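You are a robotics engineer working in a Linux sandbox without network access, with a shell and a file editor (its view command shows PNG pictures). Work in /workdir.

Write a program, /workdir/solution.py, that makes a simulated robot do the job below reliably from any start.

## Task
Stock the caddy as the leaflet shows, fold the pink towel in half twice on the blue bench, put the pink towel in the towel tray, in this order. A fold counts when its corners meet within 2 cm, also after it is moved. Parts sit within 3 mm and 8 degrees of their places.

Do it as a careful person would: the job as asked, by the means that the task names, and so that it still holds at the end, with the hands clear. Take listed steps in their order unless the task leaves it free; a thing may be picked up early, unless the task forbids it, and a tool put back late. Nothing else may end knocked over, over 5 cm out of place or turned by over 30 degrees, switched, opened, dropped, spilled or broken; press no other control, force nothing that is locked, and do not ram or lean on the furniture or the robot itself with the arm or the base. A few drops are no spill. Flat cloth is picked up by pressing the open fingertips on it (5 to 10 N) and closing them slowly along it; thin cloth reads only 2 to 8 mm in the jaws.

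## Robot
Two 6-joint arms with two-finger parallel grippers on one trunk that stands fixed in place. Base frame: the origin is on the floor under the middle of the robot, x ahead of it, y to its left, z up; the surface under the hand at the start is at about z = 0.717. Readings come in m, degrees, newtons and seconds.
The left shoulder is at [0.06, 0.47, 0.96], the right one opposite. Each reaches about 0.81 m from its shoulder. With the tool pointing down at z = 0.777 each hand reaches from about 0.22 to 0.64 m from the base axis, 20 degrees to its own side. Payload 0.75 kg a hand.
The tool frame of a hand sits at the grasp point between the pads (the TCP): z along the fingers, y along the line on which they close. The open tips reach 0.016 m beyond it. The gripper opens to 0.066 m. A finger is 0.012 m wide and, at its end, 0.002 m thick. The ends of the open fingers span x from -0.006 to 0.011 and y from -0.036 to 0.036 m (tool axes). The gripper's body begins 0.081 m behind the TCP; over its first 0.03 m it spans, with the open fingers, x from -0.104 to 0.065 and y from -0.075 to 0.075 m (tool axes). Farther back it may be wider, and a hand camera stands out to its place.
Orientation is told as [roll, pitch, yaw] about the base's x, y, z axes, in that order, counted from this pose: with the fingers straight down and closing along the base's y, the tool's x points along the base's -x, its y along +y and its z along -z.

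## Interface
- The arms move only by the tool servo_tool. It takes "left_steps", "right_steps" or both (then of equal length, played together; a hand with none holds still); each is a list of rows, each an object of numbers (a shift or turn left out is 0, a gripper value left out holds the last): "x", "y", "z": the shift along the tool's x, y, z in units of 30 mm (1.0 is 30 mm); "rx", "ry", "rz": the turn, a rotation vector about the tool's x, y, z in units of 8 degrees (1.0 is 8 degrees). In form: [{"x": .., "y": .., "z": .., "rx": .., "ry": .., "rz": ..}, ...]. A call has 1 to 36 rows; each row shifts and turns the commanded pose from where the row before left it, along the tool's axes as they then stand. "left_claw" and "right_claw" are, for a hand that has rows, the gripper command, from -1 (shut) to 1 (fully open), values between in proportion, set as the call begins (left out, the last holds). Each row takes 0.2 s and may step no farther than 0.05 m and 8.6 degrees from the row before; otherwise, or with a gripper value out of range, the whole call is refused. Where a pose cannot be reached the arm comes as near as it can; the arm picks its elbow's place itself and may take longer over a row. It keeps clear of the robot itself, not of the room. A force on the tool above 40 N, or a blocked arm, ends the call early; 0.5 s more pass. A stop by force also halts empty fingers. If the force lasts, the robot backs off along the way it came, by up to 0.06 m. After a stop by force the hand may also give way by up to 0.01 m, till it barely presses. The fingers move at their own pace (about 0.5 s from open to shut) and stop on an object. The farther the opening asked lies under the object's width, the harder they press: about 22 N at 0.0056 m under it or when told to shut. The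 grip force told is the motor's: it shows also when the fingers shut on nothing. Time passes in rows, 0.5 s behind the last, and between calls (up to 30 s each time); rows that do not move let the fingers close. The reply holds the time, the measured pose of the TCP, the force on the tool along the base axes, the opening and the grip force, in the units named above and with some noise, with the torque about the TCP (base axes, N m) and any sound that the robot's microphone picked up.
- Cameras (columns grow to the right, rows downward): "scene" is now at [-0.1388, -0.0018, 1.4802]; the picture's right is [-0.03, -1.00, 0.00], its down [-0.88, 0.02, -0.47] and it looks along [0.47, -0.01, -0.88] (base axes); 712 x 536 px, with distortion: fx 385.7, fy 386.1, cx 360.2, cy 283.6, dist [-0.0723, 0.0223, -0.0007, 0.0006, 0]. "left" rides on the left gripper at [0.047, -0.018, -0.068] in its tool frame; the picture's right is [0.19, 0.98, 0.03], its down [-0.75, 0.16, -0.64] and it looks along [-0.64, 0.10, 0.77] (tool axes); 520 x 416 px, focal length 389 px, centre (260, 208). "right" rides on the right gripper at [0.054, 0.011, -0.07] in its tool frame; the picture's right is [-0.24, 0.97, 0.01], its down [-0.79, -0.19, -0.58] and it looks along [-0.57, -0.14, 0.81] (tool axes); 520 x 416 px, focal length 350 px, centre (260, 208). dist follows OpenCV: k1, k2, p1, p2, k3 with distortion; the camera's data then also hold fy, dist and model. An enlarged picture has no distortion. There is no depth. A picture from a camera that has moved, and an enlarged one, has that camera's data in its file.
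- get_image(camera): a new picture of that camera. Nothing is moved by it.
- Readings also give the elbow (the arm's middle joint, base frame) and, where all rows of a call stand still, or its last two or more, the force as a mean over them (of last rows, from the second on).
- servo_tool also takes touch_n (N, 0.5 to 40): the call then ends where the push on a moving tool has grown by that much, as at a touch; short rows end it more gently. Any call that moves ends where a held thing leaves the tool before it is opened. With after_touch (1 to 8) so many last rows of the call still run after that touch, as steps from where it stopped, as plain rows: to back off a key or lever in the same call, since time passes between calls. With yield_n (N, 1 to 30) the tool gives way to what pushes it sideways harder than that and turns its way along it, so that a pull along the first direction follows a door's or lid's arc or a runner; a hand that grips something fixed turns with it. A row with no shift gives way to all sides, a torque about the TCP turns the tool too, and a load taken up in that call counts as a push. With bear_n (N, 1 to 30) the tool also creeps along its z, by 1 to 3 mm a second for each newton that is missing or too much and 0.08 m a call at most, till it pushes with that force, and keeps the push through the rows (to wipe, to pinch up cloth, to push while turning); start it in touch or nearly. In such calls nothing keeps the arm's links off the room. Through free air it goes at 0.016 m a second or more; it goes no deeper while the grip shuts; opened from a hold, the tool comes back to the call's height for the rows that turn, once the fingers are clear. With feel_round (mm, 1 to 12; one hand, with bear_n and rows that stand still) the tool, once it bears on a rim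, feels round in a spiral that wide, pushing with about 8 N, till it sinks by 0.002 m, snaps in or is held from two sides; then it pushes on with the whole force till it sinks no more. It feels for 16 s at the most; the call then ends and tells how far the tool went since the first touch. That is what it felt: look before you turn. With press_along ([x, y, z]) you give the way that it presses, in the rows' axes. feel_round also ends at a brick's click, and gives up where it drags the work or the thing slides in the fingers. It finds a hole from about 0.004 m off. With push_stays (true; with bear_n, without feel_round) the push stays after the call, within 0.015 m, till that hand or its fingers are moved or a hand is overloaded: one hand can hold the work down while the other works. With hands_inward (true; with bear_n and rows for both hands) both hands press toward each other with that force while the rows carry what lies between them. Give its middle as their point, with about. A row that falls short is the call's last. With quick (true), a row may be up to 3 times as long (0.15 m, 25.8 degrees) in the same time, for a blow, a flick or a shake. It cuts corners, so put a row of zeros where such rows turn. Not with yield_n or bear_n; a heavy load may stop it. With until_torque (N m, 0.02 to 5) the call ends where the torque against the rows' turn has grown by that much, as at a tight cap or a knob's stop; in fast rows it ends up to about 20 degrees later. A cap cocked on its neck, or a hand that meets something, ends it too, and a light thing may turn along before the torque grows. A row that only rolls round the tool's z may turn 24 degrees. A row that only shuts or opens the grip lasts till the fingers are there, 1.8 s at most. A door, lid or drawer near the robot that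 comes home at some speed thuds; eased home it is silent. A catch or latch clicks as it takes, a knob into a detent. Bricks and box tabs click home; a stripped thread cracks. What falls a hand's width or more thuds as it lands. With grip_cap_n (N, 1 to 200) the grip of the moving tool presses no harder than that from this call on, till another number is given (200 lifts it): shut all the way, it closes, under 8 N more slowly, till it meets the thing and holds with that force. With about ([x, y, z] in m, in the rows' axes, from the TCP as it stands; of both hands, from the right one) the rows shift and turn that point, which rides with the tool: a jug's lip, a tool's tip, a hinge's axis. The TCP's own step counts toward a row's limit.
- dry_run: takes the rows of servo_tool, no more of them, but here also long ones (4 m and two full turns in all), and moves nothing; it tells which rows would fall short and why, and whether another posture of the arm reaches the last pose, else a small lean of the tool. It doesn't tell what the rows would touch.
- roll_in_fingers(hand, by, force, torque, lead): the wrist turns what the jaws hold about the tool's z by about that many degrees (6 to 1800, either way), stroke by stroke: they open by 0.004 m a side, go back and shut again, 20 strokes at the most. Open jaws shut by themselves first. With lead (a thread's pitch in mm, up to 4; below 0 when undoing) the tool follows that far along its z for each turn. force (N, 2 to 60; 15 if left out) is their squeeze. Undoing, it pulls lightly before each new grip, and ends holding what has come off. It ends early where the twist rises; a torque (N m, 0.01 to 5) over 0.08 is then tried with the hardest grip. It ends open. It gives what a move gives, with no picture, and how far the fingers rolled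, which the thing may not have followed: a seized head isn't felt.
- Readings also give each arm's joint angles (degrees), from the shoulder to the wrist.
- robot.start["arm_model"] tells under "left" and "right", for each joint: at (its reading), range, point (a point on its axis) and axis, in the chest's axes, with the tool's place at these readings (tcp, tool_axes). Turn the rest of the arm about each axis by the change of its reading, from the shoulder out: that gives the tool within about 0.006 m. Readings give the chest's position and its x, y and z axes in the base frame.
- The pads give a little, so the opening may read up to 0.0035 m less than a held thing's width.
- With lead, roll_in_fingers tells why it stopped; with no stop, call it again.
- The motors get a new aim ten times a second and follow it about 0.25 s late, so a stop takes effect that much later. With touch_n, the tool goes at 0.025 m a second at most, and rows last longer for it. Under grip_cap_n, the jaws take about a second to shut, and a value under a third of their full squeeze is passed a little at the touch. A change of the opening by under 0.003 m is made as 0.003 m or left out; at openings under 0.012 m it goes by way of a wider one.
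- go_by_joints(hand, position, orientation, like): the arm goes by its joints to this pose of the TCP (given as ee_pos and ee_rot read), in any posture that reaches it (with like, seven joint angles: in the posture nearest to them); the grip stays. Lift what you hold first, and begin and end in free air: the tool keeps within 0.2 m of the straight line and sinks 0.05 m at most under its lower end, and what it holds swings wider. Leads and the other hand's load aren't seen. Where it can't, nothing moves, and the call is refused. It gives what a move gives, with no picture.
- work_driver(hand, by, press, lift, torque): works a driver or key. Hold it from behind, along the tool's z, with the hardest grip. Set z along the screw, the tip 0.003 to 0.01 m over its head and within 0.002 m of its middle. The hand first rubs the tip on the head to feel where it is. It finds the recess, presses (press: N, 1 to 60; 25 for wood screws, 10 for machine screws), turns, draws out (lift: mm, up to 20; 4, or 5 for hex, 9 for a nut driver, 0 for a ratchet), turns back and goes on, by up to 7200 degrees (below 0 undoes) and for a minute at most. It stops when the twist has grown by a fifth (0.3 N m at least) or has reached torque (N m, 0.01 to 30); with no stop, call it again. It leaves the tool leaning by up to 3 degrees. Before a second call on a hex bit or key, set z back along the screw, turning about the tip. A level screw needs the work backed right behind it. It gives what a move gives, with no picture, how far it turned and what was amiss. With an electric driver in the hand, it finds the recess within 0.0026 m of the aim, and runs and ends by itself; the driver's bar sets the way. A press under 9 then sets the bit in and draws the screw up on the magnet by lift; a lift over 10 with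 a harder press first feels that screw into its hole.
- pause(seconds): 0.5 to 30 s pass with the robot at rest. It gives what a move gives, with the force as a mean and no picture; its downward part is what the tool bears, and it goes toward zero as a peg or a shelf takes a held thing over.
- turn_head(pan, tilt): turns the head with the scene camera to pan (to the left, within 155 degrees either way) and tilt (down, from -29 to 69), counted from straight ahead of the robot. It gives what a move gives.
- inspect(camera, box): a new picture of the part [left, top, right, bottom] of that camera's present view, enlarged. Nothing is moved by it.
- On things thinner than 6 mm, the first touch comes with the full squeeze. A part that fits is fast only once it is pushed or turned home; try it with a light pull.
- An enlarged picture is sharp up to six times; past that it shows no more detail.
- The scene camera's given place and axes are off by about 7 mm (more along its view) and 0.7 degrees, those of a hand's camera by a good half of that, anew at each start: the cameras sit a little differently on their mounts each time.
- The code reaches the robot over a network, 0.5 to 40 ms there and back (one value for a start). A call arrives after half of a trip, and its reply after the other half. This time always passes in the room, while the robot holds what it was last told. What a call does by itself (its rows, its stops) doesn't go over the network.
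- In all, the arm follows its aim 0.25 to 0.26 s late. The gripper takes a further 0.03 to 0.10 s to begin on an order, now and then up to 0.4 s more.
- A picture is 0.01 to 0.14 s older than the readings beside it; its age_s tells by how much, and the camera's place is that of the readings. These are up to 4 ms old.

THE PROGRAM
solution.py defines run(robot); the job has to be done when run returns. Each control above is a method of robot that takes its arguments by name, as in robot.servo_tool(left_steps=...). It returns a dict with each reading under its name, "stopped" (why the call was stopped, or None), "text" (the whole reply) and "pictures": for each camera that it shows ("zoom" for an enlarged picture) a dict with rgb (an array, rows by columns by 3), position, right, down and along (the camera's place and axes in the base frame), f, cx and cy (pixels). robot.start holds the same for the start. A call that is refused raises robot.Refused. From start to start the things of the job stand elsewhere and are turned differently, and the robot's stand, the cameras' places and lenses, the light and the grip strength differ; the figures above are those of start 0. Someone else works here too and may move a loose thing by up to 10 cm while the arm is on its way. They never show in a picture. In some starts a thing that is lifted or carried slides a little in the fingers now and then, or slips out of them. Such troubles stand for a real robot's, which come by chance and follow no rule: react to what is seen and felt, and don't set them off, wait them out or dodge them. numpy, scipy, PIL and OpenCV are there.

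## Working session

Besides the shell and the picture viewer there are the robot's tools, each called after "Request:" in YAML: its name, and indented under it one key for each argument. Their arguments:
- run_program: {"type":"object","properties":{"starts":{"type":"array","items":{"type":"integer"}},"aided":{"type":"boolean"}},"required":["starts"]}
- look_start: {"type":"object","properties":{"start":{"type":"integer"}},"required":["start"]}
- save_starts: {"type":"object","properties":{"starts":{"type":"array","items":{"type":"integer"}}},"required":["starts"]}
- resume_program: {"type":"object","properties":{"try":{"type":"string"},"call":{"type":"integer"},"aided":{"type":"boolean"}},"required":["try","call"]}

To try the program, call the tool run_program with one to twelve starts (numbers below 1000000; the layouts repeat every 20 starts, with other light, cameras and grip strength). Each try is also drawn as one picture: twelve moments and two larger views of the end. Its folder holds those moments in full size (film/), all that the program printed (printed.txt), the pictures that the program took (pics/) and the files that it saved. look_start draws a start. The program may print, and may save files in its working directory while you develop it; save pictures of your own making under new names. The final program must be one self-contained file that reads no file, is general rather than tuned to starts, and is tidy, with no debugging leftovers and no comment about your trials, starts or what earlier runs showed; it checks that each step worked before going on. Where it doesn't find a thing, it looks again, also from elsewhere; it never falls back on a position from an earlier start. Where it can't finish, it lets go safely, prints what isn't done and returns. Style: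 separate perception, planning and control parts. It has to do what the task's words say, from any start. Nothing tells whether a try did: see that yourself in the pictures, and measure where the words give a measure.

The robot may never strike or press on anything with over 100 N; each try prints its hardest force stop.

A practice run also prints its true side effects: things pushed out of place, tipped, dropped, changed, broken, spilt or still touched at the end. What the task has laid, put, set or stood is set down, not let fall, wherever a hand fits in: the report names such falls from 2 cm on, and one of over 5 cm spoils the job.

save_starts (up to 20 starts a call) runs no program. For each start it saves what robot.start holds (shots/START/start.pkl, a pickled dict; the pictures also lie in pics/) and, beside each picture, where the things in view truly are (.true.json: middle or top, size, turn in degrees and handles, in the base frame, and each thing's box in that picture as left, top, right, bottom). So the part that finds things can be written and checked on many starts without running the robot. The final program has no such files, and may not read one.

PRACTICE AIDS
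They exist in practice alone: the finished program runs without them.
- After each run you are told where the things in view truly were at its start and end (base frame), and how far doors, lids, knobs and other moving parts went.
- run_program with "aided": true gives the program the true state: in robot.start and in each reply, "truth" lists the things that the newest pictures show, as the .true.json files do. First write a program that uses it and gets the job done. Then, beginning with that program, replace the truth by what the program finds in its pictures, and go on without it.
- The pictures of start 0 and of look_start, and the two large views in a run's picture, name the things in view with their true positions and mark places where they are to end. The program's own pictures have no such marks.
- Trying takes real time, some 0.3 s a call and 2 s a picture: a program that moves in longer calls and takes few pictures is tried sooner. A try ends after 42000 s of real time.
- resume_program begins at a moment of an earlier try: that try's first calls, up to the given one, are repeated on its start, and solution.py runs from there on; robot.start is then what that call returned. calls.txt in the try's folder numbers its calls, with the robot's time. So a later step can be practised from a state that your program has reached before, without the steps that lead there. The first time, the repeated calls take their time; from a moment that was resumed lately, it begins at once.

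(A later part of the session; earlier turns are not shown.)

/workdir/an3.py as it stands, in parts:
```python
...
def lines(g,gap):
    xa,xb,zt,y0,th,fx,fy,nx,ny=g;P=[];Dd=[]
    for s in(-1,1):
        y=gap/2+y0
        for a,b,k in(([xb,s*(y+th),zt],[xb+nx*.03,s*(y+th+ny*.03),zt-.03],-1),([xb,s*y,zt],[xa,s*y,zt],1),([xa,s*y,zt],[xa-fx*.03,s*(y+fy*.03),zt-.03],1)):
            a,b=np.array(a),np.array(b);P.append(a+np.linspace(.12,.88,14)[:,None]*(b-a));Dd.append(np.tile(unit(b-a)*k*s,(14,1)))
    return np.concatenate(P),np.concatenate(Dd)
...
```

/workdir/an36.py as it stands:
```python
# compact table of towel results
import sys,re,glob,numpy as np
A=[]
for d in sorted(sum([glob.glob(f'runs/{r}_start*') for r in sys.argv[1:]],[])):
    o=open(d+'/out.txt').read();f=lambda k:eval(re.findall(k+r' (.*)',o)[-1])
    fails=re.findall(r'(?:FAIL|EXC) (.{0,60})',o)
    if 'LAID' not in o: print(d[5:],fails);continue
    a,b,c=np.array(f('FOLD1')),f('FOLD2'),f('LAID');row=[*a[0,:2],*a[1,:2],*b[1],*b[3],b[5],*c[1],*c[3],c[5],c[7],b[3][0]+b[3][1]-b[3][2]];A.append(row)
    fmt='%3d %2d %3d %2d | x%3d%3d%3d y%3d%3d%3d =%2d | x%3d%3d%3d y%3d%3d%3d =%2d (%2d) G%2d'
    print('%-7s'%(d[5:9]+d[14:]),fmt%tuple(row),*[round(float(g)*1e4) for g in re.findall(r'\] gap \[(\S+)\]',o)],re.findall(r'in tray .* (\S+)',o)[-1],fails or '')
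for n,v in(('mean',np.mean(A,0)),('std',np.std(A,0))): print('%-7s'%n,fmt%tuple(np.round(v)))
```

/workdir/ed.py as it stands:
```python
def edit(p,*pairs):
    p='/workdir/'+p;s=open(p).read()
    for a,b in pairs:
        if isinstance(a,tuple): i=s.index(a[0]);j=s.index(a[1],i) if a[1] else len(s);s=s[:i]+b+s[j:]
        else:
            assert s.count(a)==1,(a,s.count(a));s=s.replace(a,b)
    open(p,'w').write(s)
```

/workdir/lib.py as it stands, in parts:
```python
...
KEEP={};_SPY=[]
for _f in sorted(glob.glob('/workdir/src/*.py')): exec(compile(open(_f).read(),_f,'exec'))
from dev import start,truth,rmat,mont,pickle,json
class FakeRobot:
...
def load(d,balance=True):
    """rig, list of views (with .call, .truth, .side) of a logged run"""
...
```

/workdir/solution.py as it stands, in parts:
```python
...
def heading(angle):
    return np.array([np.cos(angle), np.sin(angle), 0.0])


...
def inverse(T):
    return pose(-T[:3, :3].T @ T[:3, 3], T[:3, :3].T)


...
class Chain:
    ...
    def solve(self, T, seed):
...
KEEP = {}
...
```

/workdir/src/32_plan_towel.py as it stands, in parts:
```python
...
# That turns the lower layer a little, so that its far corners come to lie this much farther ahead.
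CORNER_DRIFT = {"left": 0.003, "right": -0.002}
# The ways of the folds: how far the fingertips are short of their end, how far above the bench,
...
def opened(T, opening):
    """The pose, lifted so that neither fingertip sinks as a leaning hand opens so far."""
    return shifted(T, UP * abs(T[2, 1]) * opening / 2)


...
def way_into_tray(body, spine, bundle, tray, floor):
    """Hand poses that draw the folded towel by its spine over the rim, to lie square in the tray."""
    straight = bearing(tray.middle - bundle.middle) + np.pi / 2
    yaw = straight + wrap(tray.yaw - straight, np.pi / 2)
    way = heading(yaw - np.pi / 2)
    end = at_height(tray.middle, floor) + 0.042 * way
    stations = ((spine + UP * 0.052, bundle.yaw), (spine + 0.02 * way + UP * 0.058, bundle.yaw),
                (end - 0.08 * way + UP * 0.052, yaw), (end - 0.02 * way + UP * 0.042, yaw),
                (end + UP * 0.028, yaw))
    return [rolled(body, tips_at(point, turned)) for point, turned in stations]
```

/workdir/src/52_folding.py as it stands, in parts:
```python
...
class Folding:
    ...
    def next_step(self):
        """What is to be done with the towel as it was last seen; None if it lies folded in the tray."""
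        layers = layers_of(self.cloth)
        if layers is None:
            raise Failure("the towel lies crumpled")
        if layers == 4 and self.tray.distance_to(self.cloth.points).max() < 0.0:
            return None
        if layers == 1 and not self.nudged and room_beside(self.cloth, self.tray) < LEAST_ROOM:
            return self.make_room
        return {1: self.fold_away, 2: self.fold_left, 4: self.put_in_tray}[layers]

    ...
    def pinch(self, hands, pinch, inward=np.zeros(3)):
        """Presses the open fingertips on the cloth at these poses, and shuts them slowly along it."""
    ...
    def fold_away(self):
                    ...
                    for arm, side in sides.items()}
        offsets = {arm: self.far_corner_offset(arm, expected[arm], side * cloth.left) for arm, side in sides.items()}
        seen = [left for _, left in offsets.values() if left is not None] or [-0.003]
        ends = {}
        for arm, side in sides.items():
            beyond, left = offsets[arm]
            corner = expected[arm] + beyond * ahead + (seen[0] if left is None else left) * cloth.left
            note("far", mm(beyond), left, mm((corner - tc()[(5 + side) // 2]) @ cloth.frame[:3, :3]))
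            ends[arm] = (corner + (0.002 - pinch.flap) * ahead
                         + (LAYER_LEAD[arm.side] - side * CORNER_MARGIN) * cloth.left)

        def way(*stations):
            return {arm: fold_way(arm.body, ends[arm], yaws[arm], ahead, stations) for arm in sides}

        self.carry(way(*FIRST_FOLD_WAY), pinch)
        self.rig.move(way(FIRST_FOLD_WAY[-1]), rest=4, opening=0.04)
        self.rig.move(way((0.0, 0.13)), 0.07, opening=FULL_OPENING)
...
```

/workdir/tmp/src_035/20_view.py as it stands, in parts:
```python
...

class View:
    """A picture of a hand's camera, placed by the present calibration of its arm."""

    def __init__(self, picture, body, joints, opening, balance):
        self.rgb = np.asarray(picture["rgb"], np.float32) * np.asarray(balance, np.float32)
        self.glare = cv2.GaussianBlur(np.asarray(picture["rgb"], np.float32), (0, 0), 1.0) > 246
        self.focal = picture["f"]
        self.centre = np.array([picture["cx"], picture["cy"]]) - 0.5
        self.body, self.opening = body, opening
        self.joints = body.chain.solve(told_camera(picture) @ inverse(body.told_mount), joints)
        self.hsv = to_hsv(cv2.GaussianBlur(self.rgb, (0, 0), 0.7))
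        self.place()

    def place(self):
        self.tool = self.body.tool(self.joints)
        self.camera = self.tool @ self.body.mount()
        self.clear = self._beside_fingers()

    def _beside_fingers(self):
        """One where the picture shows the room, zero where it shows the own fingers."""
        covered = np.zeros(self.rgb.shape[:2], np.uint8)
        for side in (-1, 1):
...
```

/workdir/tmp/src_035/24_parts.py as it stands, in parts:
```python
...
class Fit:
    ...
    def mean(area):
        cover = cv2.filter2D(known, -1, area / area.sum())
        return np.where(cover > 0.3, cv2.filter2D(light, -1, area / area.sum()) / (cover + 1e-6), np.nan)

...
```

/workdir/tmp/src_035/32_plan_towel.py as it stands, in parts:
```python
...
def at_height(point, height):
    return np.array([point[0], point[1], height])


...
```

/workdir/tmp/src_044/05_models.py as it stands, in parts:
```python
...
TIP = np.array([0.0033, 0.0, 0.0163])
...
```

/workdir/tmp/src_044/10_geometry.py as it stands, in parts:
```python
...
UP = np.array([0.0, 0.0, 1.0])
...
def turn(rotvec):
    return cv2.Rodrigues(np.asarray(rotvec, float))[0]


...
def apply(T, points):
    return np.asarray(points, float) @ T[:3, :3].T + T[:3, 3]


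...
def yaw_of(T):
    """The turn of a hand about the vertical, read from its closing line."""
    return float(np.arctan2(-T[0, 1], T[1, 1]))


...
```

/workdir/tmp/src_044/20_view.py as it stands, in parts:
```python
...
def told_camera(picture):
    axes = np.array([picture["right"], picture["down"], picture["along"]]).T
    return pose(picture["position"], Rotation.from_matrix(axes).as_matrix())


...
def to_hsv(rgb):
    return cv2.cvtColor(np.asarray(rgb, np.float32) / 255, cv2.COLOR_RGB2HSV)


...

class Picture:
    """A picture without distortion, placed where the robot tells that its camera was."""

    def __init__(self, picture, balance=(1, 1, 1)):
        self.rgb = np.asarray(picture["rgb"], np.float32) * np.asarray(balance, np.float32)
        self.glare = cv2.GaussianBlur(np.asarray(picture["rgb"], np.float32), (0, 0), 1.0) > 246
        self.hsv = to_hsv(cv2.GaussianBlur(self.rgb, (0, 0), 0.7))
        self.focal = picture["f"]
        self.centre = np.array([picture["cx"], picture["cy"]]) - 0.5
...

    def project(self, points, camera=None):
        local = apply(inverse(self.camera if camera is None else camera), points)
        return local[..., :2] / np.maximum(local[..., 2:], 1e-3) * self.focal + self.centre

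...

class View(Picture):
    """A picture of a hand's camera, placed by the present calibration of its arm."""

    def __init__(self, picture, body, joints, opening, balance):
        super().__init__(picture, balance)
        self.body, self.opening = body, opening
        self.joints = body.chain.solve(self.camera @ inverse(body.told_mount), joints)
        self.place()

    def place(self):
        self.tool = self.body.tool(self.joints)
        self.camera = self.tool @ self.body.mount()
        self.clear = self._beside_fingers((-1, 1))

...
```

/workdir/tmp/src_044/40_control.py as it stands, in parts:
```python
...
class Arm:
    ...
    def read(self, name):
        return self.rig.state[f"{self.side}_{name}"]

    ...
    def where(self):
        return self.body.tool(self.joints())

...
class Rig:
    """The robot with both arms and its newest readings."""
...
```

Request:
run_program:
  starts: [40,42,43,44,45,47,48,49,56,59]
  aided: true

```text
start 40: the program ran to its end; ended at 266 s after 148 calls; force stops 0; side effects: none; picture: runs/053_start40/film.png
truly, at the start (base frame, m): mouthwash beaker middle [0.434, 0.26, 0.76], turned -88.0 degrees; polish tub middle [0.4, 0.427, 0.746], turned 99.0 degrees; brushing timer middle [0.434, 0.386, 0.76], turned 143.0 degrees; microbrush tube middle [0.345, 0.469, 0.757], turned -87.0 degrees; mixing pot middle [0.302, 0.408, 0.743], turned -8.0 degrees; mixing pot middle [0.276, 0.317, 0.743], turned 96.0 degrees; varnish bottle middle [0.354, 0.378, 0.755], turned -130.0 degrees; varnish bottle middle [0.366, 0.258, 0.755], turned -88.0 degrees; floss dispenser middle [0.32, 0.334, 0.748], turned 26.0 degrees; pink towel middle [0.467, 0.018, 0.72], its own corners [[0.307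, 0.171, 0.72], [0.315, -0.131, 0.721], [0.619, -0.129, 0.72], [0.611, 0.174, 0.72]], 100% lying open; blue bench top [0.592, 0.018, 0.717], turned -88.0 degrees; towel tray top [0.433, -0.288, 0.721], turned -81.0 degrees; hygiene set-up board middle [0.435, 0.347, 0.721], turned -88.0 degrees; hygiene caddy middle [0.541, 0.351, 0.737], turned -88.0 degrees; towel tray middle [0.433, -0.288, 0.728], turned -81.0 degrees
truly, at the end (base frame, m): mouthwash beaker middle [0.434, 0.26, 0.76], turned -88.0 degrees; polish tub middle [0.4, 0.427, 0.746], turned 99.0 degrees; brushing timer middle [0.434, 0.386, 0.76], turned 143.0 degrees; microbrush tube middle [0.345, 0.469, 0.757], turned -87.0 degrees; mixing pot middle [0.302, 0.408, 0.743], turned -8.0 degrees; mixing pot middle [0.276, 0.317, 0.743], turned 96.0 degrees; varnish bottle middle [0.354, 0.378, 0.755], turned -130.0 degrees; varnish bottle middle [0.366, 0.258, 0.755], turned -88.0 degrees; floss dispenser middle [0.32, 0.334, 0.748], turned 26.0 degrees; pink towel middle [0.43, -0.296, 0.734], its own corners [[0.488, -0.219, 0.73], [0.483, -0.216, 0.735], [0.487, -0.224, 0.741], [0.488, -0.225, 0.724]], 25% lying open; blue bench top [0.592, 0.018, 0.717], turned -88.0 degrees; towel tray top [0.433, -0.288, 0.721], turned -81.0 degrees; towel tray middle [0.433, -0.288, 0.728], turned -81.0 degrees; hygiene set-up board middle [0.435, 0.347, 0.721], turned -88.0 degrees; hygiene caddy middle [0.541, 0.351, 0.737], turned -88.0 degrees

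start 42: the program ran to its end; ended at 290 s after 166 calls; force stops 0; side effects: none; picture: runs/053_start42/film.png
truly, at the start (base frame, m): mouthwash beaker middle [0.462, 0.17, 0.756], turned -81.0 degrees; polish tub middle [0.42, 0.311, 0.741], turned -125.0 degrees; brushing timer middle [0.359, 0.335, 0.755], turned -26.0 degrees; microbrush tube middle [0.331, 0.2, 0.752], turned 96.0 degrees; mixing pot middle [0.278, 0.26, 0.738], turned 50.0 degrees; mixing pot middle [0.325, 0.125, 0.738], turned -14.0 degrees; varnish bottle middle [0.403, 0.24, 0.75], turned 178.0 degrees; varnish bottle middle [0.442, 0.253, 0.75], turned -169.0 degrees; floss dispenser middle [0.273, 0.335, 0.743], turned 2.0 degrees; pink towel middle [0.527, -0.074, 0.714], its own corners [[0.349, 0.058, 0.714], [0.394, -0.241, 0.715], [0.694, -0.202, 0.714], [0.65, 0.097, 0.714]], 100% lying open; blue bench top [0.651, -0.06, 0.712], turned -81.0 degrees; towel tray top [0.549, -0.36, 0.716], turned -98.0 degrees; hygiene set-up board middle [0.455, 0.248, 0.716], turned -81.0 degrees; hygiene caddy middle [0.573, 0.267, 0.732], turned -81.0 degrees; towel tray middle [0.549, -0.36, 0.722], turned -98.0 degrees
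truly, at the end (base frame, m): mouthwash beaker middle [0.462, 0.17, 0.756], turned -81.0 degrees; polish tub middle [0.42, 0.311, 0.741], turned -125.0 degrees; brushing timer middle [0.359, 0.335, 0.755], turned -26.0 degrees; microbrush tube middle [0.331, 0.2, 0.752], turned 96.0 degrees; mixing pot middle [0.278, 0.26, 0.738], turned 50.0 degrees; mixing pot middle [0.325, 0.125, 0.738], turned -14.0 degrees; varnish bottle middle [0.403, 0.24, 0.75], turned 178.0 degrees; varnish bottle middle [0.442, 0.253, 0.75], turned -169.0 degrees; floss dispenser middle [0.273, 0.335, 0.743], turned 2.0 degrees; pink towel middle [0.552, -0.376, 0.729], its own corners [[0.622, -0.303, 0.724], [0.628, -0.306, 0.73], [0.627, -0.319, 0.737], [0.62, -0.309, 0.718]], 27% lying open; blue bench top [0.651, -0.06, 0.712], turned -81.0 degrees; towel tray top [0.55, -0.372, 0.716], turned -84.0 degrees; towel tray middle [0.55, -0.372, 0.722], turned -84.0 degrees; hygiene set-up board middle [0.455, 0.248, 0.716], turned -81.0 degrees

start 43: the program ran to its end; ended at 262 s after 149 calls; force stops 0; side effects: none; picture: runs/053_start43/film.png
truly, at the start (base frame, m): mouthwash beaker middle [0.449, 0.209, 0.762], turned -92.0 degrees; polish tub middle [0.454, 0.369, 0.746], turned -102.0 degrees; brushing timer middle [0.441, 0.284, 0.761], turned -85.0 degrees; microbrush tube middle [0.308, 0.36, 0.758], turned -91.0 degrees; mixing pot middle [0.312, 0.407, 0.743], turned 78.0 degrees; mixing pot middle [0.326, 0.269, 0.743], turned -132.0 degrees; varnish bottle middle [0.36, 0.401, 0.756], turned 126.0 degrees; varnish bottle middle [0.383, 0.212, 0.756], turned -92.0 degrees; floss dispenser middle [0.35, 0.339, 0.748], turned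 95.0 degrees; pink towel middle [0.464, -0.04, 0.719], its own corners [[0.316, 0.125, 0.719], [0.301, -0.177, 0.72], [0.603, -0.199, 0.719], [0.619, 0.104, 0.719]], 100% lying open; blue bench top [0.588, -0.05, 0.716], turned -92.0 degrees; towel tray top [0.455, -0.35, 0.72], turned -104.0 degrees; hygiene set-up board middle [0.458, 0.29, 0.72], turned -92.0 degrees; hygiene caddy middle [0.563, 0.286, 0.737], turned -92.0 degrees
truly, at the end (base frame, m): mouthwash beaker middle [0.449, 0.209, 0.762], turned -92.0 degrees; polish tub middle [0.454, 0.369, 0.746], turned -102.0 degrees; brushing timer middle [0.441, 0.284, 0.761], turned -85.0 degrees; microbrush tube middle [0.308, 0.36, 0.758], turned -91.0 degrees; mixing pot middle [0.312, 0.407, 0.743], turned 78.0 degrees; mixing pot middle [0.326, 0.269, 0.743], turned -132.0 degrees; varnish bottle middle [0.36, 0.401, 0.756], turned 126.0 degrees; varnish bottle middle [0.383, 0.212, 0.756], turned -92.0 degrees; floss dispenser middle [0.35, 0.339, 0.748], turned 95.0 degrees; pink towel middle [0.457, -0.349, 0.733], its own corners [[0.534, -0.288, 0.729], [0.545, -0.288, 0.733], [0.542, -0.305, 0.741], [0.534, -0.294, 0.723]], 28% lying open; blue bench top [0.588, -0.05, 0.716], turned -92.0 degrees; towel tray top [0.455, -0.35, 0.72], turned -104.0 degrees; towel tray middle [0.455, -0.35, 0.727], turned -104.0 degrees; hygiene set-up board middle [0.458, 0.29, 0.72], turned -92.0 degrees; caddy leaflet middle [0.765, -0.152, 0.849], turned -83.0 degrees

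start 44: the program ran to its end; ended at 275 s after 149 calls; force stops 0; side effects: none; picture: runs/053_start44/film.png
truly, at the start (base frame, m): mouthwash beaker middle [0.441, 0.184, 0.765], turned -96.0 degrees; polish tub middle [0.46, 0.371, 0.75], turned 46.0 degrees; brushing timer middle [0.395, 0.36, 0.764], turned 150.0 degrees; microbrush tube middle [0.34, 0.351, 0.761], turned 172.0 degrees; mixing pot middle [0.355, 0.394, 0.747], turned -106.0 degrees; mixing pot middle [0.326, 0.201, 0.747], turned -118.0 degrees; varnish bottle middle [0.388, 0.286, 0.759], turned -133.0 degrees; varnish bottle middle [0.374, 0.19, 0.759], turned -96.0 degrees; floss dispenser middle [0.452, 0.304, 0.752], turned 127.0 degrees; pink towel middle [0.442, -0.06, 0.724], its own corners [[0.303, 0.113, 0.724], [0.272, -0.188, 0.725], [0.573, -0.226, 0.724], [0.605, 0.075, 0.724]], 100% lying open; blue bench top [0.566, -0.077, 0.721], turned -96.0 degrees; towel tray top [0.444, -0.396, 0.725], turned -92.0 degrees; hygiene set-up board middle [0.454, 0.271, 0.725], turned -96.0 degrees; hygiene caddy middle [0.559, 0.26, 0.741], turned -96.0 degrees; towel tray middle [0.444, -0.396, 0.731], turned -92.0 degrees; caddy leaflet middle [0.74, -0.134, 0.849], turned -103.0 degrees
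truly, at the end (base frame, m): mouthwash beaker middle [0.441, 0.184, 0.765], turned -96.0 degrees; polish tub middle [0.46, 0.371, 0.75], turned 46.0 degrees; brushing timer middle [0.395, 0.36, 0.764], turned 150.0 degrees; microbrush tube middle [0.34, 0.351, 0.761], turned 172.0 degrees; mixing pot middle [0.355, 0.394, 0.747], turned -106.0 degrees; mixing pot middle [0.326, 0.201, 0.747], turned -118.0 degrees; varnish bottle middle [0.388, 0.286, 0.759], turned -133.0 degrees; varnish bottle middle [0.374, 0.19, 0.759], turned -96.0 degrees; floss dispenser middle [0.452, 0.304, 0.752], turned 127.0 degrees; pink towel middle [0.434, -0.403, 0.737], its own corners [[0.492, -0.324, 0.734], [0.495, -0.32, 0.74], [0.49, -0.333, 0.746], [0.492, -0.33, 0.728]], 27% lying open; blue bench top [0.566, -0.077, 0.721], turned -96.0 degrees; towel tray top [0.444, -0.396, 0.725], turned -92.0 degrees; towel tray middle [0.444, -0.396, 0.731], turned -92.0 degrees; hygiene set-up board middle [0.454, 0.271, 0.725], turned -96.0 degrees

start 45: the program ran to its end; ended at 256 s after 145 calls; force stops 0; side effects: none; picture: runs/053_start45/film.png
truly, at the start (base frame, m): mouthwash beaker middle [0.453, 0.24, 0.76], turned -85.0 degrees; polish tub middle [0.418, 0.412, 0.745], turned -119.0 degrees; brushing timer middle [0.437, 0.32, 0.759], turned 80.0 degrees; microbrush tube middle [0.391, 0.357, 0.756], turned -25.0 degrees; mixing pot middle [0.288, 0.381, 0.742], turned -98.0 degrees; mixing pot middle [0.297, 0.254, 0.742], turned -36.0 degrees; varnish bottle middle [0.339, 0.348, 0.754], turned -135.0 degrees; varnish bottle middle [0.38, 0.234, 0.754], turned -85.0 degrees; floss dispenser middle [0.309, 0.32, 0.747], turned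 110.0 degrees; pink towel middle [0.499, -0.012, 0.717], its own corners [[0.331, 0.134, 0.717], [0.353, -0.168, 0.718], [0.656, -0.152, 0.717], [0.635, 0.15, 0.717]], 100% lying open; blue bench top [0.623, -0.007, 0.714], turned -85.0 degrees; towel tray top [0.6, -0.324, 0.718], turned -119.0 degrees; hygiene set-up board middle [0.452, 0.316, 0.719], turned -85.0 degrees; hygiene caddy middle [0.566, 0.325, 0.735], turned -85.0 degrees; towel tray middle [0.6, -0.324, 0.724], turned -119.0 degrees; caddy leaflet middle [0.795, 0.126, 0.852], turned -90.0 degrees
truly, at the end (base frame, m): mouthwash beaker middle [0.453, 0.24, 0.76], turned -85.0 degrees; polish tub middle [0.418, 0.412, 0.745], turned -119.0 degrees; brushing timer middle [0.437, 0.32, 0.759], turned 80.0 degrees; microbrush tube middle [0.391, 0.357, 0.756], turned -25.0 degrees; mixing pot middle [0.288, 0.381, 0.742], turned -98.0 degrees; mixing pot middle [0.297, 0.254, 0.742], turned -36.0 degrees; varnish bottle middle [0.339, 0.348, 0.754], turned -135.0 degrees; varnish bottle middle [0.38, 0.234, 0.754], turned -85.0 degrees; floss dispenser middle [0.309, 0.32, 0.747], turned 110.0 degrees; pink towel middle [0.607, -0.323, 0.731], its own corners [[0.593, -0.222, 0.727], [0.595, -0.22, 0.733], [0.601, -0.232, 0.74], [0.594, -0.227, 0.721]], 28% lying open; blue bench top [0.623, -0.007, 0.714], turned -85.0 degrees; towel tray top [0.6, -0.324, 0.718], turned -119.0 degrees; towel tray middle [0.6, -0.324, 0.724], turned -119.0 degrees; hygiene set-up board middle [0.452, 0.316, 0.719], turned -85.0 degrees; hygiene caddy middle [0.566, 0.325, 0.735], turned -85.0 degrees

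start 47: the program ran to its end; ended at 264 s after 148 calls; force stops 0; side effects: none; picture: runs/053_start47/film.png
truly, at the start (base frame, m): mouthwash beaker middle [0.442, 0.254, 0.77], turned -86.0 degrees; polish tub middle [0.337, 0.395, 0.754], turned -143.0 degrees; brushing timer middle [0.446, 0.329, 0.768], turned 151.0 degrees; microbrush tube middle [0.442, 0.459, 0.765], turned 55.0 degrees; mixing pot middle [0.274, 0.42, 0.751], turned 132.0 degrees; mixing pot middle [0.291, 0.243, 0.751], turned 178.0 degrees; varnish bottle middle [0.342, 0.342, 0.763], turned -178.0 degrees; varnish bottle middle [0.372, 0.249, 0.763], turned -86.0 degrees; floss dispenser middle [0.409, 0.392, 0.756], turned -143.0 degrees; pink towel middle [0.484, 0.011, 0.727], its own corners [[0.319, 0.158, 0.727], [0.337, -0.143, 0.728], [0.64, -0.131, 0.727], [0.622, 0.171, 0.727]], 100% lying open; blue bench top [0.608, 0.014, 0.724], turned -86.0 degrees; towel tray top [0.557, -0.295, 0.728], turned -66.0 degrees; hygiene set-up board middle [0.441, 0.339, 0.728], turned -86.0 degrees; hygiene caddy middle [0.552, 0.346, 0.745], turned -86.0 degrees; towel tray middle [0.557, -0.295, 0.734], turned -66.0 degrees
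truly, at the end (base frame, m): mouthwash beaker middle [0.442, 0.254, 0.77], turned -86.0 degrees; polish tub middle [0.337, 0.395, 0.754], turned -143.0 degrees; brushing timer middle [0.446, 0.329, 0.768], turned 151.0 degrees; microbrush tube middle [0.442, 0.459, 0.765], turned 55.0 degrees; mixing pot middle [0.274, 0.42, 0.751], turned 132.0 degrees; mixing pot middle [0.291, 0.243, 0.751], turned 178.0 degrees; varnish bottle middle [0.342, 0.342, 0.763], turned -178.0 degrees; varnish bottle middle [0.372, 0.249, 0.763], turned -86.0 degrees; floss dispenser middle [0.409, 0.392, 0.756], turned -143.0 degrees; pink towel middle [0.555, -0.301, 0.74], its own corners [[0.58, -0.205, 0.737], [0.586, -0.205, 0.742], [0.587, -0.213, 0.748], [0.579, -0.211, 0.731]], 27% lying open; blue bench top [0.608, 0.014, 0.724], turned -86.0 degrees; towel tray top [0.557, -0.295, 0.728], turned -66.0 degrees; towel tray middle [0.557, -0.295, 0.734], turned -66.0 degrees; hygiene set-up board middle [0.441, 0.339, 0.728], turned -86.0 degrees; hygiene caddy middle [0.552, 0.346, 0.745], turned -86.0 degrees

start 48: the program ran to its end; ended at 268 s after 144 calls; force stops 0; side effects: none; picture: runs/053_start48/film.png
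truly, at the start (base frame, m): mouthwash beaker middle [0.414, 0.343, 0.756], turned -89.0 degrees; polish tub middle [0.393, 0.483, 0.74], turned -176.0 degrees; brushing timer middle [0.433, 0.423, 0.755], turned 143.0 degrees; microbrush tube middle [0.342, 0.536, 0.752], turned -31.0 degrees; mixing pot middle [0.425, 0.545, 0.737], turned 36.0 degrees; mixing pot middle [0.304, 0.323, 0.737], turned -127.0 degrees; varnish bottle middle [0.317, 0.452, 0.75], turned -98.0 degrees; varnish bottle middle [0.348, 0.342, 0.75], turned -89.0 degrees; floss dispenser middle [0.268, 0.403, 0.743], turned -108.0 degrees; pink towel middle [0.444, 0.097, 0.713], its own corners [[0.286, 0.253, 0.713], [0.289, -0.05, 0.714], [0.593, -0.052, 0.713], [0.589, 0.251, 0.713]], 100% lying open; blue bench top [0.568, 0.095, 0.71], turned -89.0 degrees; towel tray top [0.557, -0.224, 0.714], turned -74.0 degrees; hygiene set-up board middle [0.417, 0.427, 0.714], turned -89.0 degrees; hygiene caddy middle [0.521, 0.429, 0.731], turned -89.0 degrees; towel tray middle [0.557, -0.224, 0.721], turned -74.0 degrees
truly, at the end (base frame, m): mouthwash beaker middle [0.414, 0.343, 0.756], turned -89.0 degrees; polish tub middle [0.393, 0.483, 0.74], turned -176.0 degrees; brushing timer middle [0.433, 0.423, 0.755], turned 143.0 degrees; microbrush tube middle [0.342, 0.536, 0.752], turned -31.0 degrees; mixing pot middle [0.425, 0.545, 0.737], turned 36.0 degrees; mixing pot middle [0.304, 0.323, 0.737], turned -127.0 degrees; varnish bottle middle [0.317, 0.452, 0.75], turned -98.0 degrees; varnish bottle middle [0.348, 0.342, 0.75], turned -89.0 degrees; floss dispenser middle [0.268, 0.403, 0.743], turned -108.0 degrees; pink towel middle [0.56, -0.224, 0.727], its own corners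 [[0.614, -0.143, 0.723], [0.617, -0.137, 0.729], [0.615, -0.149, 0.735], [0.614, -0.146, 0.717]], 27% lying open; blue bench top [0.568, 0.095, 0.71], turned -89.0 degrees; towel tray top [0.557, -0.224, 0.714], turned -74.0 degrees; towel tray middle [0.557, -0.224, 0.721], turned -74.0 degrees; hygiene set-up board middle [0.417, 0.427, 0.714], turned -89.0 degrees; hygiene caddy middle [0.521, 0.429, 0.731], turned -89.0 degrees

start 49: the program ran to its end; ended at 288 s after 163 calls; force stops 0; side effects: none; picture: runs/053_start49/film.png
truly, at the start (base frame, m): mouthwash beaker middle [0.441, 0.334, 0.757], turned -88.0 degrees; polish tub middle [0.425, 0.525, 0.743], turned 96.0 degrees; brushing timer middle [0.366, 0.446, 0.756], turned 172.0 degrees; microbrush tube middle [0.452, 0.445, 0.753], turned 159.0 degrees; mixing pot middle [0.277, 0.51, 0.74], turned -166.0 degrees; mixing pot middle [0.316, 0.305, 0.74], turned -60.0 degrees; varnish bottle middle [0.355, 0.507, 0.751], turned 94.0 degrees; varnish bottle middle [0.366, 0.331, 0.751], turned -88.0 degrees; floss dispenser middle [0.283, 0.402, 0.745], turned 162.0 degrees; pink towel middle [0.477, 0.089, 0.718], its own corners [[0.315, 0.241, 0.718], [0.325, -0.061, 0.719], [0.629, -0.058, 0.718], [0.619, 0.245, 0.718]], 100% lying open; blue bench top [0.601, 0.089, 0.715], turned -88.0 degrees; towel tray top [0.489, -0.211, 0.719], turned -110.0 degrees; hygiene set-up board middle [0.443, 0.418, 0.719], turned -88.0 degrees; hygiene caddy middle [0.561, 0.422, 0.734], turned -88.0 degrees; towel tray middle [0.489, -0.211, 0.726], turned -110.0 degrees
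truly, at the end (base frame, m): mouthwash beaker middle [0.441, 0.334, 0.757], turned -88.0 degrees; polish tub middle [0.425, 0.525, 0.743], turned 96.0 degrees; brushing timer middle [0.366, 0.446, 0.756], turned 172.0 degrees; microbrush tube middle [0.452, 0.445, 0.753], turned 159.0 degrees; mixing pot middle [0.277, 0.51, 0.74], turned -166.0 degrees; mixing pot middle [0.316, 0.305, 0.74], turned -60.0 degrees; varnish bottle middle [0.355, 0.507, 0.751], turned 94.0 degrees; varnish bottle middle [0.366, 0.331, 0.751], turned -88.0 degrees; floss dispenser middle [0.283, 0.402, 0.745], turned 162.0 degrees; pink towel middle [0.481, -0.213, 0.731], its own corners [[0.548, -0.147, 0.728], [0.55, -0.142, 0.734], [0.545, -0.154, 0.74], [0.551, -0.146, 0.722]], 25% lying open; blue bench top [0.601, 0.089, 0.715], turned -88.0 degrees; towel tray top [0.489, -0.213, 0.719], turned -93.0 degrees; towel tray middle [0.489, -0.213, 0.726], turned -93.0 degrees; hygiene set-up board middle [0.443, 0.418, 0.719], turned -88.0 degrees; hygiene caddy middle [0.561, 0.422, 0.734], turned -88.0 degrees

start 56: the program ran to its end; ended at 260 s after 143 calls; force stops 0; side effects: none; picture: runs/053_start56/film.png
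truly, at the start (base frame, m): mouthwash beaker middle [0.447, 0.243, 0.767], turned -92.0 degrees; polish tub middle [0.456, 0.429, 0.751], turned -87.0 degrees; brushing timer middle [0.401, 0.336, 0.765], turned 27.0 degrees; microbrush tube middle [0.4, 0.417, 0.762], turned -144.0 degrees; mixing pot middle [0.308, 0.429, 0.748], turned 29.0 degrees; mixing pot middle [0.318, 0.263, 0.748], turned -139.0 degrees; varnish bottle middle [0.354, 0.423, 0.76], turned -133.0 degrees; varnish bottle middle [0.356, 0.37, 0.76], turned 160.0 degrees; floss dispenser middle [0.303, 0.337, 0.753], turned 98.0 degrees; pink towel middle [0.463, -0.003, 0.725], its own corners [[0.314, 0.162, 0.725], [0.299, -0.14, 0.726], [0.602, -0.161, 0.725], [0.617, 0.141, 0.725]], 100% lying open; blue bench top [0.587, -0.013, 0.722], turned -92.0 degrees; towel tray top [0.434, -0.321, 0.726], turned -132.0 degrees; hygiene set-up board middle [0.456, 0.328, 0.726], turned -92.0 degrees; hygiene caddy middle [0.575, 0.323, 0.742], turned -92.0 degrees
truly, at the end (base frame, m): mouthwash beaker middle [0.447, 0.243, 0.767], turned -92.0 degrees; polish tub middle [0.456, 0.429, 0.751], turned -87.0 degrees; brushing timer middle [0.401, 0.336, 0.765], turned 27.0 degrees; microbrush tube middle [0.4, 0.417, 0.762], turned -144.0 degrees; mixing pot middle [0.308, 0.429, 0.748], turned 29.0 degrees; mixing pot middle [0.318, 0.263, 0.748], turned -139.0 degrees; varnish bottle middle [0.354, 0.423, 0.76], turned -133.0 degrees; varnish bottle middle [0.356, 0.37, 0.76], turned 160.0 degrees; floss dispenser middle [0.303, 0.337, 0.753], turned 98.0 degrees; pink towel middle [0.442, -0.313, 0.738], its own corners [[0.459, -0.216, 0.735], [0.466, -0.217, 0.738], [0.466, -0.223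, 0.746], [0.459, -0.223, 0.729]], 26% lying open; blue bench top [0.587, -0.013, 0.722], turned -92.0 degrees; towel tray top [0.434, -0.321, 0.726], turned -132.0 degrees; towel tray middle [0.434, -0.321, 0.732], turned -132.0 degrees; hygiene set-up board middle [0.456, 0.328, 0.726], turned -92.0 degrees; hygiene caddy middle [0.575, 0.323, 0.742], turned -92.0 degrees; caddy leaflet middle [0.743, -0.106, 0.862], turned -93.0 degrees

start 59: the program ran to its end; ended at 296 s after 166 calls; force stops 0; side effects: none; picture: runs/053_start59/film.png
truly, at the start (base frame, m): mouthwash beaker middle [0.44, 0.272, 0.769], turned -86.0 degrees; polish tub middle [0.357, 0.426, 0.755], turned -86.0 degrees; brushing timer middle [0.423, 0.332, 0.768], turned -26.0 degrees; microbrush tube middle [0.427, 0.421, 0.766], turned -171.0 degrees; mixing pot middle [0.295, 0.433, 0.753], turned -43.0 degrees; mixing pot middle [0.28, 0.392, 0.753], turned 55.0 degrees; varnish bottle middle [0.369, 0.384, 0.764], turned -30.0 degrees; varnish bottle middle [0.368, 0.267, 0.764], turned -86.0 degrees; floss dispenser middle [0.295, 0.326, 0.757], turned 138.0 degrees; pink towel middle [0.483, 0.021, 0.732], its own corners [[0.317, 0.167, 0.731], [0.347, -0.134, 0.737], [0.638, -0.121, 0.731], [0.62, 0.181, 0.731]], 100% lying open; blue bench top [0.607, 0.025, 0.728], turned -86.0 degrees; towel tray top [0.454, -0.232, 0.732], turned -107.0 degrees; hygiene set-up board middle [0.439, 0.349, 0.732], turned -86.0 degrees; towel tray middle [0.454, -0.232, 0.738], turned -107.0 degrees; hygiene caddy middle [0.553, 0.357, 0.747], turned -86.0 degrees
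truly, at the end (base frame, m): mouthwash beaker middle [0.44, 0.272, 0.769], turned -86.0 degrees; polish tub middle [0.357, 0.426, 0.755], turned -86.0 degrees; brushing timer middle [0.423, 0.332, 0.768], turned -26.0 degrees; microbrush tube middle [0.427, 0.421, 0.766], turned -171.0 degrees; mixing pot middle [0.295, 0.433, 0.753], turned -43.0 degrees; mixing pot middle [0.28, 0.392, 0.753], turned 55.0 degrees; varnish bottle middle [0.369, 0.384, 0.764], turned -30.0 degrees; varnish bottle middle [0.368, 0.267, 0.764], turned -86.0 degrees; floss dispenser middle [0.295, 0.326, 0.757], turned 138.0 degrees; pink towel middle [0.469, -0.262, 0.745], its own corners [[0.544, -0.195, 0.74], [0.552, -0.198, 0.745], [0.548, -0.21, 0.754], [0.539, -0.205, 0.735]], 27% lying open; blue bench top [0.607, 0.025, 0.728], turned -86.0 degrees; towel tray top [0.456, -0.265, 0.732], turned -89.0 degrees; towel tray middle [0.456, -0.265, 0.738], turned -89.0 degrees; hygiene set-up board middle [0.439, 0.349, 0.732], turned -86.0 degrees; hygiene caddy middle [0.553, 0.357, 0.747], turned -86.0 degrees
```

```bash
cd /workdir; python3 an36.py 053
```

```text
053_40    0 14   5 14 | x  1 -5 -4 y 13 16  8 =17 | x  1 -4 -1 y  6 10  1 =10 (17) G21 95 92 -19 
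053_42   -3  9   6  8 | x  0  2 -1 y  7  5 -8 =15 | x  3  8  6 y  6  2-11 =17 (23) G20 118 95 -25 
053_43   -3 16   5 15 | x -1  8  2 y 15 14 -1 =16 | x -2  9 11 y  6  9 -9 =19 (23) G30 69 84 -37 
053_44    0 15  11 15 | x  3  6 -4 y 13 12  2 =14 | x  0  3 -2 y  6 10 -3 =14 (18) G23 66 88 -7 
053_45   -2 16  15 15 | x -2 -3-14 y 14 14  8 =16 | x  4  7 -1 y  3  3 -9 =13 (21) G20 73 83 -25 
053_47    2 13   9 12 | x  3  7  0 y 10  6 -1 =11 | x  3  9  7 y  5  3 -5 =11 (19) G17 120 88 -24 
053_48   -1 14  10 19 | x  0  2 -6 y 12 17 12 =17 | x  0  4  1 y  3  8 -3 =12 (18) G17 67 86 -32 
053_49   -3 12  11 15 | x -2 -3 -9 y 11 16  2 =16 | x -3 -1 -5 y -1  4 -9 =13 (21) G25 76 84 -27 
053_56    1 14   4 13 | x  4 10  2 y 13  6  5 =14 | x  5  9  5 y  5 -1 -5 =10 (18) G14 65 86 -6 
053_59    1 19  11 23 | x  2  6  0 y 17 15  5 =17 | x  5 13  9 y 10  7 -5 =16 (22) G27 67 86 -12 
mean     -1 14   9 15 | x  1  3 -3 y 12 12  3 =15 | x  2  6  3 y  5  6 -6 =14 (20) G21
std       2  3   3  4 | x  2  5  5 y  3  4  5 = 2 | x  3  5  5 y  3  4  3 = 3 ( 2) G 5
```

```bash
cd /workdir && cat > /tmp/e.py <<'E'
from ed import edit
edit('src/32_plan_towel.py',('{"left": 0.003, "right": -0.002}','{"left": 0.003, "right": -0.0055}'))
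edit('src/52_folding.py',("(corner + (0.002 - pinch.flap) * ahead","(corner + (CORNER_DRIFT[arm.side] - pinch.flap) * ahead"))
E
PYTHONPATH=. python3 /tmp/e.py
cat > an37.py <<'E'
# shear during the drag, stage by stage
import sys,re;from lib import *
A=[]
for d in sorted(sum([glob.glob(f'runs/{r}_start*') for r in sys.argv[1:]],[])):
    o=open(d+'/out.txt').read()
    if 'LAID' not in o or 'FAIL the towel' in o: continue
    L=pickle.load(open(d+'/log.pkl','rb'));rig=Rig(FakeRobot(L['start']));K=L['keep'];rig.right.body.errors=K['right']
    n=lambda key:int(re.findall(r'\[(\d+) \d+s\] '+key,o)[-1]);row=[]
    for k in [n('press'),*range(n('closed')-3,n('LAID')+1)]:
        rep=L['calls'][k-1][2];rig.state=rep;T=rig.right.where();M=turn(UP*yaw_of(T))
        c=np.array([t for t in rep['truth'] if t['name']=='pink towel'][0]['own_corners']);row.append(np.r_[((c[:3]-c[3])@M*1e3).T[:2].ravel(),(c[3]-at_height(apply(T,TIP),K['bench']))@M*1e3,np.degrees(np.arcsin((T[:3,2]@M)[1]))])
    if len(row)==13: A.append(row);r=np.array(row);print(d[5:],'roll',r[[6,8,10],9].round(),'ot y',r[:,5].round().astype(int),'ot x',r[[0,5,7,8,9,12],2].round().astype(int))
A=np.array(A);print('stage: x ib it ot, y ib it ot, ob from tip, roll');print(A.mean(0).round(1))
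E
python3 an37.py 053
```

```text
053_start40 roll [-22. -40. -40.] ot y [6 7 7 7 4 4 5 4 2 2 2 1 1] ot x [-4 -6 -6  0 -2 -1]
053_start42 roll [-40. -40. -40.] ot y [ -8  -8  -8  -8  -9  -9  -8  -8 -11 -11 -12 -11 -11] ot x [-2  0 -1  5  5  6]
053_start43 roll [-33. -40. -40.] ot y [ 0 -1 -1 -1 -2 -1  1 -1 -6 -4 -4 -8 -9] ot x [ 1  3  2  9  8 11]
053_start44 roll [-40. -39. -39.] ot y [ 2  2  2  1  1 -3 -3 -3 -6 -2 -3 -3 -3] ot x [-5 -6 -6 -1 -2 -2]
053_start45 roll [-23. -40. -40.] ot y [ 8  9  9 10 10 11 12 10 -4 -4 -6 -8 -9] ot x [-13 -13 -15  -3  -3  -1]
053_start47 roll [-23. -40. -40.] ot y [-1 -1 -1  0 -1 -1 -1 -1 -7 -5 -6 -6 -5] ot x [-1  1  0  6  7  7]
053_start48 roll [ -5. -22. -38.] ot y [11 12 11 11 11 11 11 11 -2  0 -1 -1 -3] ot x [-6 -7 -5 -2  0  1]
053_start49 roll [  0. -22. -39.] ot y [  1   2   1   2   3   4   4   5 -11  -6  -8  -9  -9] ot x [ -9  -9 -10  -5  -6  -5]
053_start56 roll [-22. -39. -40.] ot y [ 4  4  4  5  3  4  4  4 -8 -5 -6 -6 -5] ot x [1 2 2 2 3 5]
053_start59 roll [-17. -40. -40.] ot y [ 5  5  4  4  2  1  2  2 -3 -4 -5 -5 -5] ot x [0 1 2 8 9 9]
stage: x ib it ot, y ib it ot, ob from tip, roll
[[  0.4   2.8  -3.8  12.5  12.    2.8  66.  121.1   2.5   3.7]
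 [  0.1   2.8  -3.5  12.6  12.2   3.1  65.8 111.5   2.5   3.5]
 [  0.2   3.3  -3.2  12.4  12.1   2.8  66.  101.6   2.5   3.4]
 [  0.4   3.5  -3.   12.7  12.3   3.   65.9  96.8   2.5   3.5]
 [  0.3   3.3  -3.9  12.7  12.2   2.2  66.6  94.7   2.5   3.8]
 [  0.9   4.   -3.4  12.6  11.7   2.   71.1  89.7   2.5   3.9]
 [  1.1   4.   -3.1  12.8  12.1   2.6  70.6  76.9   2.5 -22.4]
 [  0.6   3.5  -3.6  12.8  12.    2.3  68.   75.    2.4 -25.4]
 [  1.5   5.8   1.8   3.6   2.3  -5.5  64.1  70.1  18.1 -36.1]
 [  1.6   5.5   1.9   5.    5.3  -3.9  66.   83.8   6.5 -39.3]
 [  1.8   5.5   1.8   4.9   5.2  -4.8  65.4  91.3   6.5 -39.6]
 [  1.8   5.8   2.8   5.    5.6  -5.5  65.5 100.6   6.5 -39.9]
 [  1.7   5.6   2.9   4.8   5.4  -5.7  67.3 106.2   6.5 -39.6]]
```

```bash
cd /workdir && cat > /tmp/e.py <<'E'
from ed import edit
edit('src/32_plan_towel.py',("end = at_height(tray.middle, floor) + 0.042 * way","end = at_height(tray.middle, floor) + 0.039 * way + 0.003 * heading(yaw)"))
edit('src/52_folding.py',("self.cloth.points).max() < 0.0:","self.cloth.points).max() < 0.008:"))
s=open('src/20_view.py').read()
a=s.index('class Picture:');b=s.index('    def project(');c=s.index('class View(Picture):');d=s.index('    def place(self):')
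s=s[:a]+'''class View:
    """A picture of a hand's camera, placed by the present calibration of its arm."""

    def __init__(self, picture, body, joints, opening, balance):
        self.rgb = np.asarray(picture["rgb"], np.float32) * np.asarray(balance, np.float32)
        self.glare = cv2.GaussianBlur(np.asarray(picture["rgb"], np.float32), (0, 0), 1.0) > 246
        self.hsv = to_hsv(cv2.GaussianBlur(self.rgb, (0, 0), 0.7))
        self.focal = picture["f"]
        self.centre = np.array([picture["cx"], picture["cy"]]) - 0.5
        self.body, self.opening = body, opening
        self.joints = body.chain.solve(told_camera(picture) @ inverse(body.told_mount), joints)
        self.place()

'''+s[d:].rstrip()+'\n\n'+s[b:c]
open('src/20_view.py','w').write(s)
E
PYTHONPATH=. python3 /tmp/e.py
cat > mkfinal.py <<'E'
"""Builds the final solution.py: the sources without the development lines."""
import glob,re,ast,builtins
parts=[]
for f in sorted(glob.glob('src/*.py'))+['run_main.py']:
    parts.append('\n'.join(l.rstrip() for l in open(f) if not re.match(r'\s*(note\(|KEEP)',l)).strip('\n'))
s=re.sub(r'\n{4,}','\n\n\n','\n\n\n'.join(parts))+'\n'
assert not re.search(r'\b(note|KEEP|_SPY|tc|mm|gap4|truth|open)\b[(\[.]',s.replace('sinks as a leaning hand opens',''))
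open('solution.py','w').write(s);open('tmp/final.py','w').write(s)
t=ast.parse(s);loads={n.id for n in ast.walk(t) if isinstance(n,ast.Name) and isinstance(n.ctx,ast.Load)};attrs={n.attr for n in ast.walk(t) if isinstance(n,ast.Attribute) and isinstance(n.ctx,ast.Load)}
defs={n.name for n in ast.walk(t) if isinstance(n,(ast.FunctionDef,ast.ClassDef))}|{(a.asname or a.name) for n in ast.walk(t) if isinstance(n,(ast.Import,ast.ImportFrom)) for a in n.names}
stores={n.id for n in ast.walk(t) if isinstance(n,ast.Name) and isinstance(n.ctx,ast.Store)}|{n.arg for n in ast.walk(t) if isinstance(n,ast.arg)}|{n.name for n in ast.walk(t) if isinstance(n,ast.ExceptHandler)}
print('unused',sorted(x for x in (defs|stores)-loads-attrs-{'_','run',None}));print('undefined',loads-defs-stores-set(dir(builtins)))
for f in ast.walk(t):
    if isinstance(f,ast.FunctionDef):
        L={n.id for n in ast.walk(f) if isinstance(n,ast.Name) and isinstance(n.ctx,ast.Load)};S={n.id for n in ast.walk(f) if isinstance(n,ast.Name) and isinstance(n.ctx,ast.Store)}|{a.arg for a in f.args.args}
        if S-L-{'_','self'}: print('unused in',f.name,S-L-{'_','self'})
print(s.count('\n'),'lines; long:',[i+1 for i,l in enumerate(s.split('\n')) if len(l)>115])
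E
python3 mkfinal.py
```

```text
unused ['__init__', 'cached_property']
undefined set()
2440 lines; long: [1007, 1981, 2338, 2349, 2353]
```

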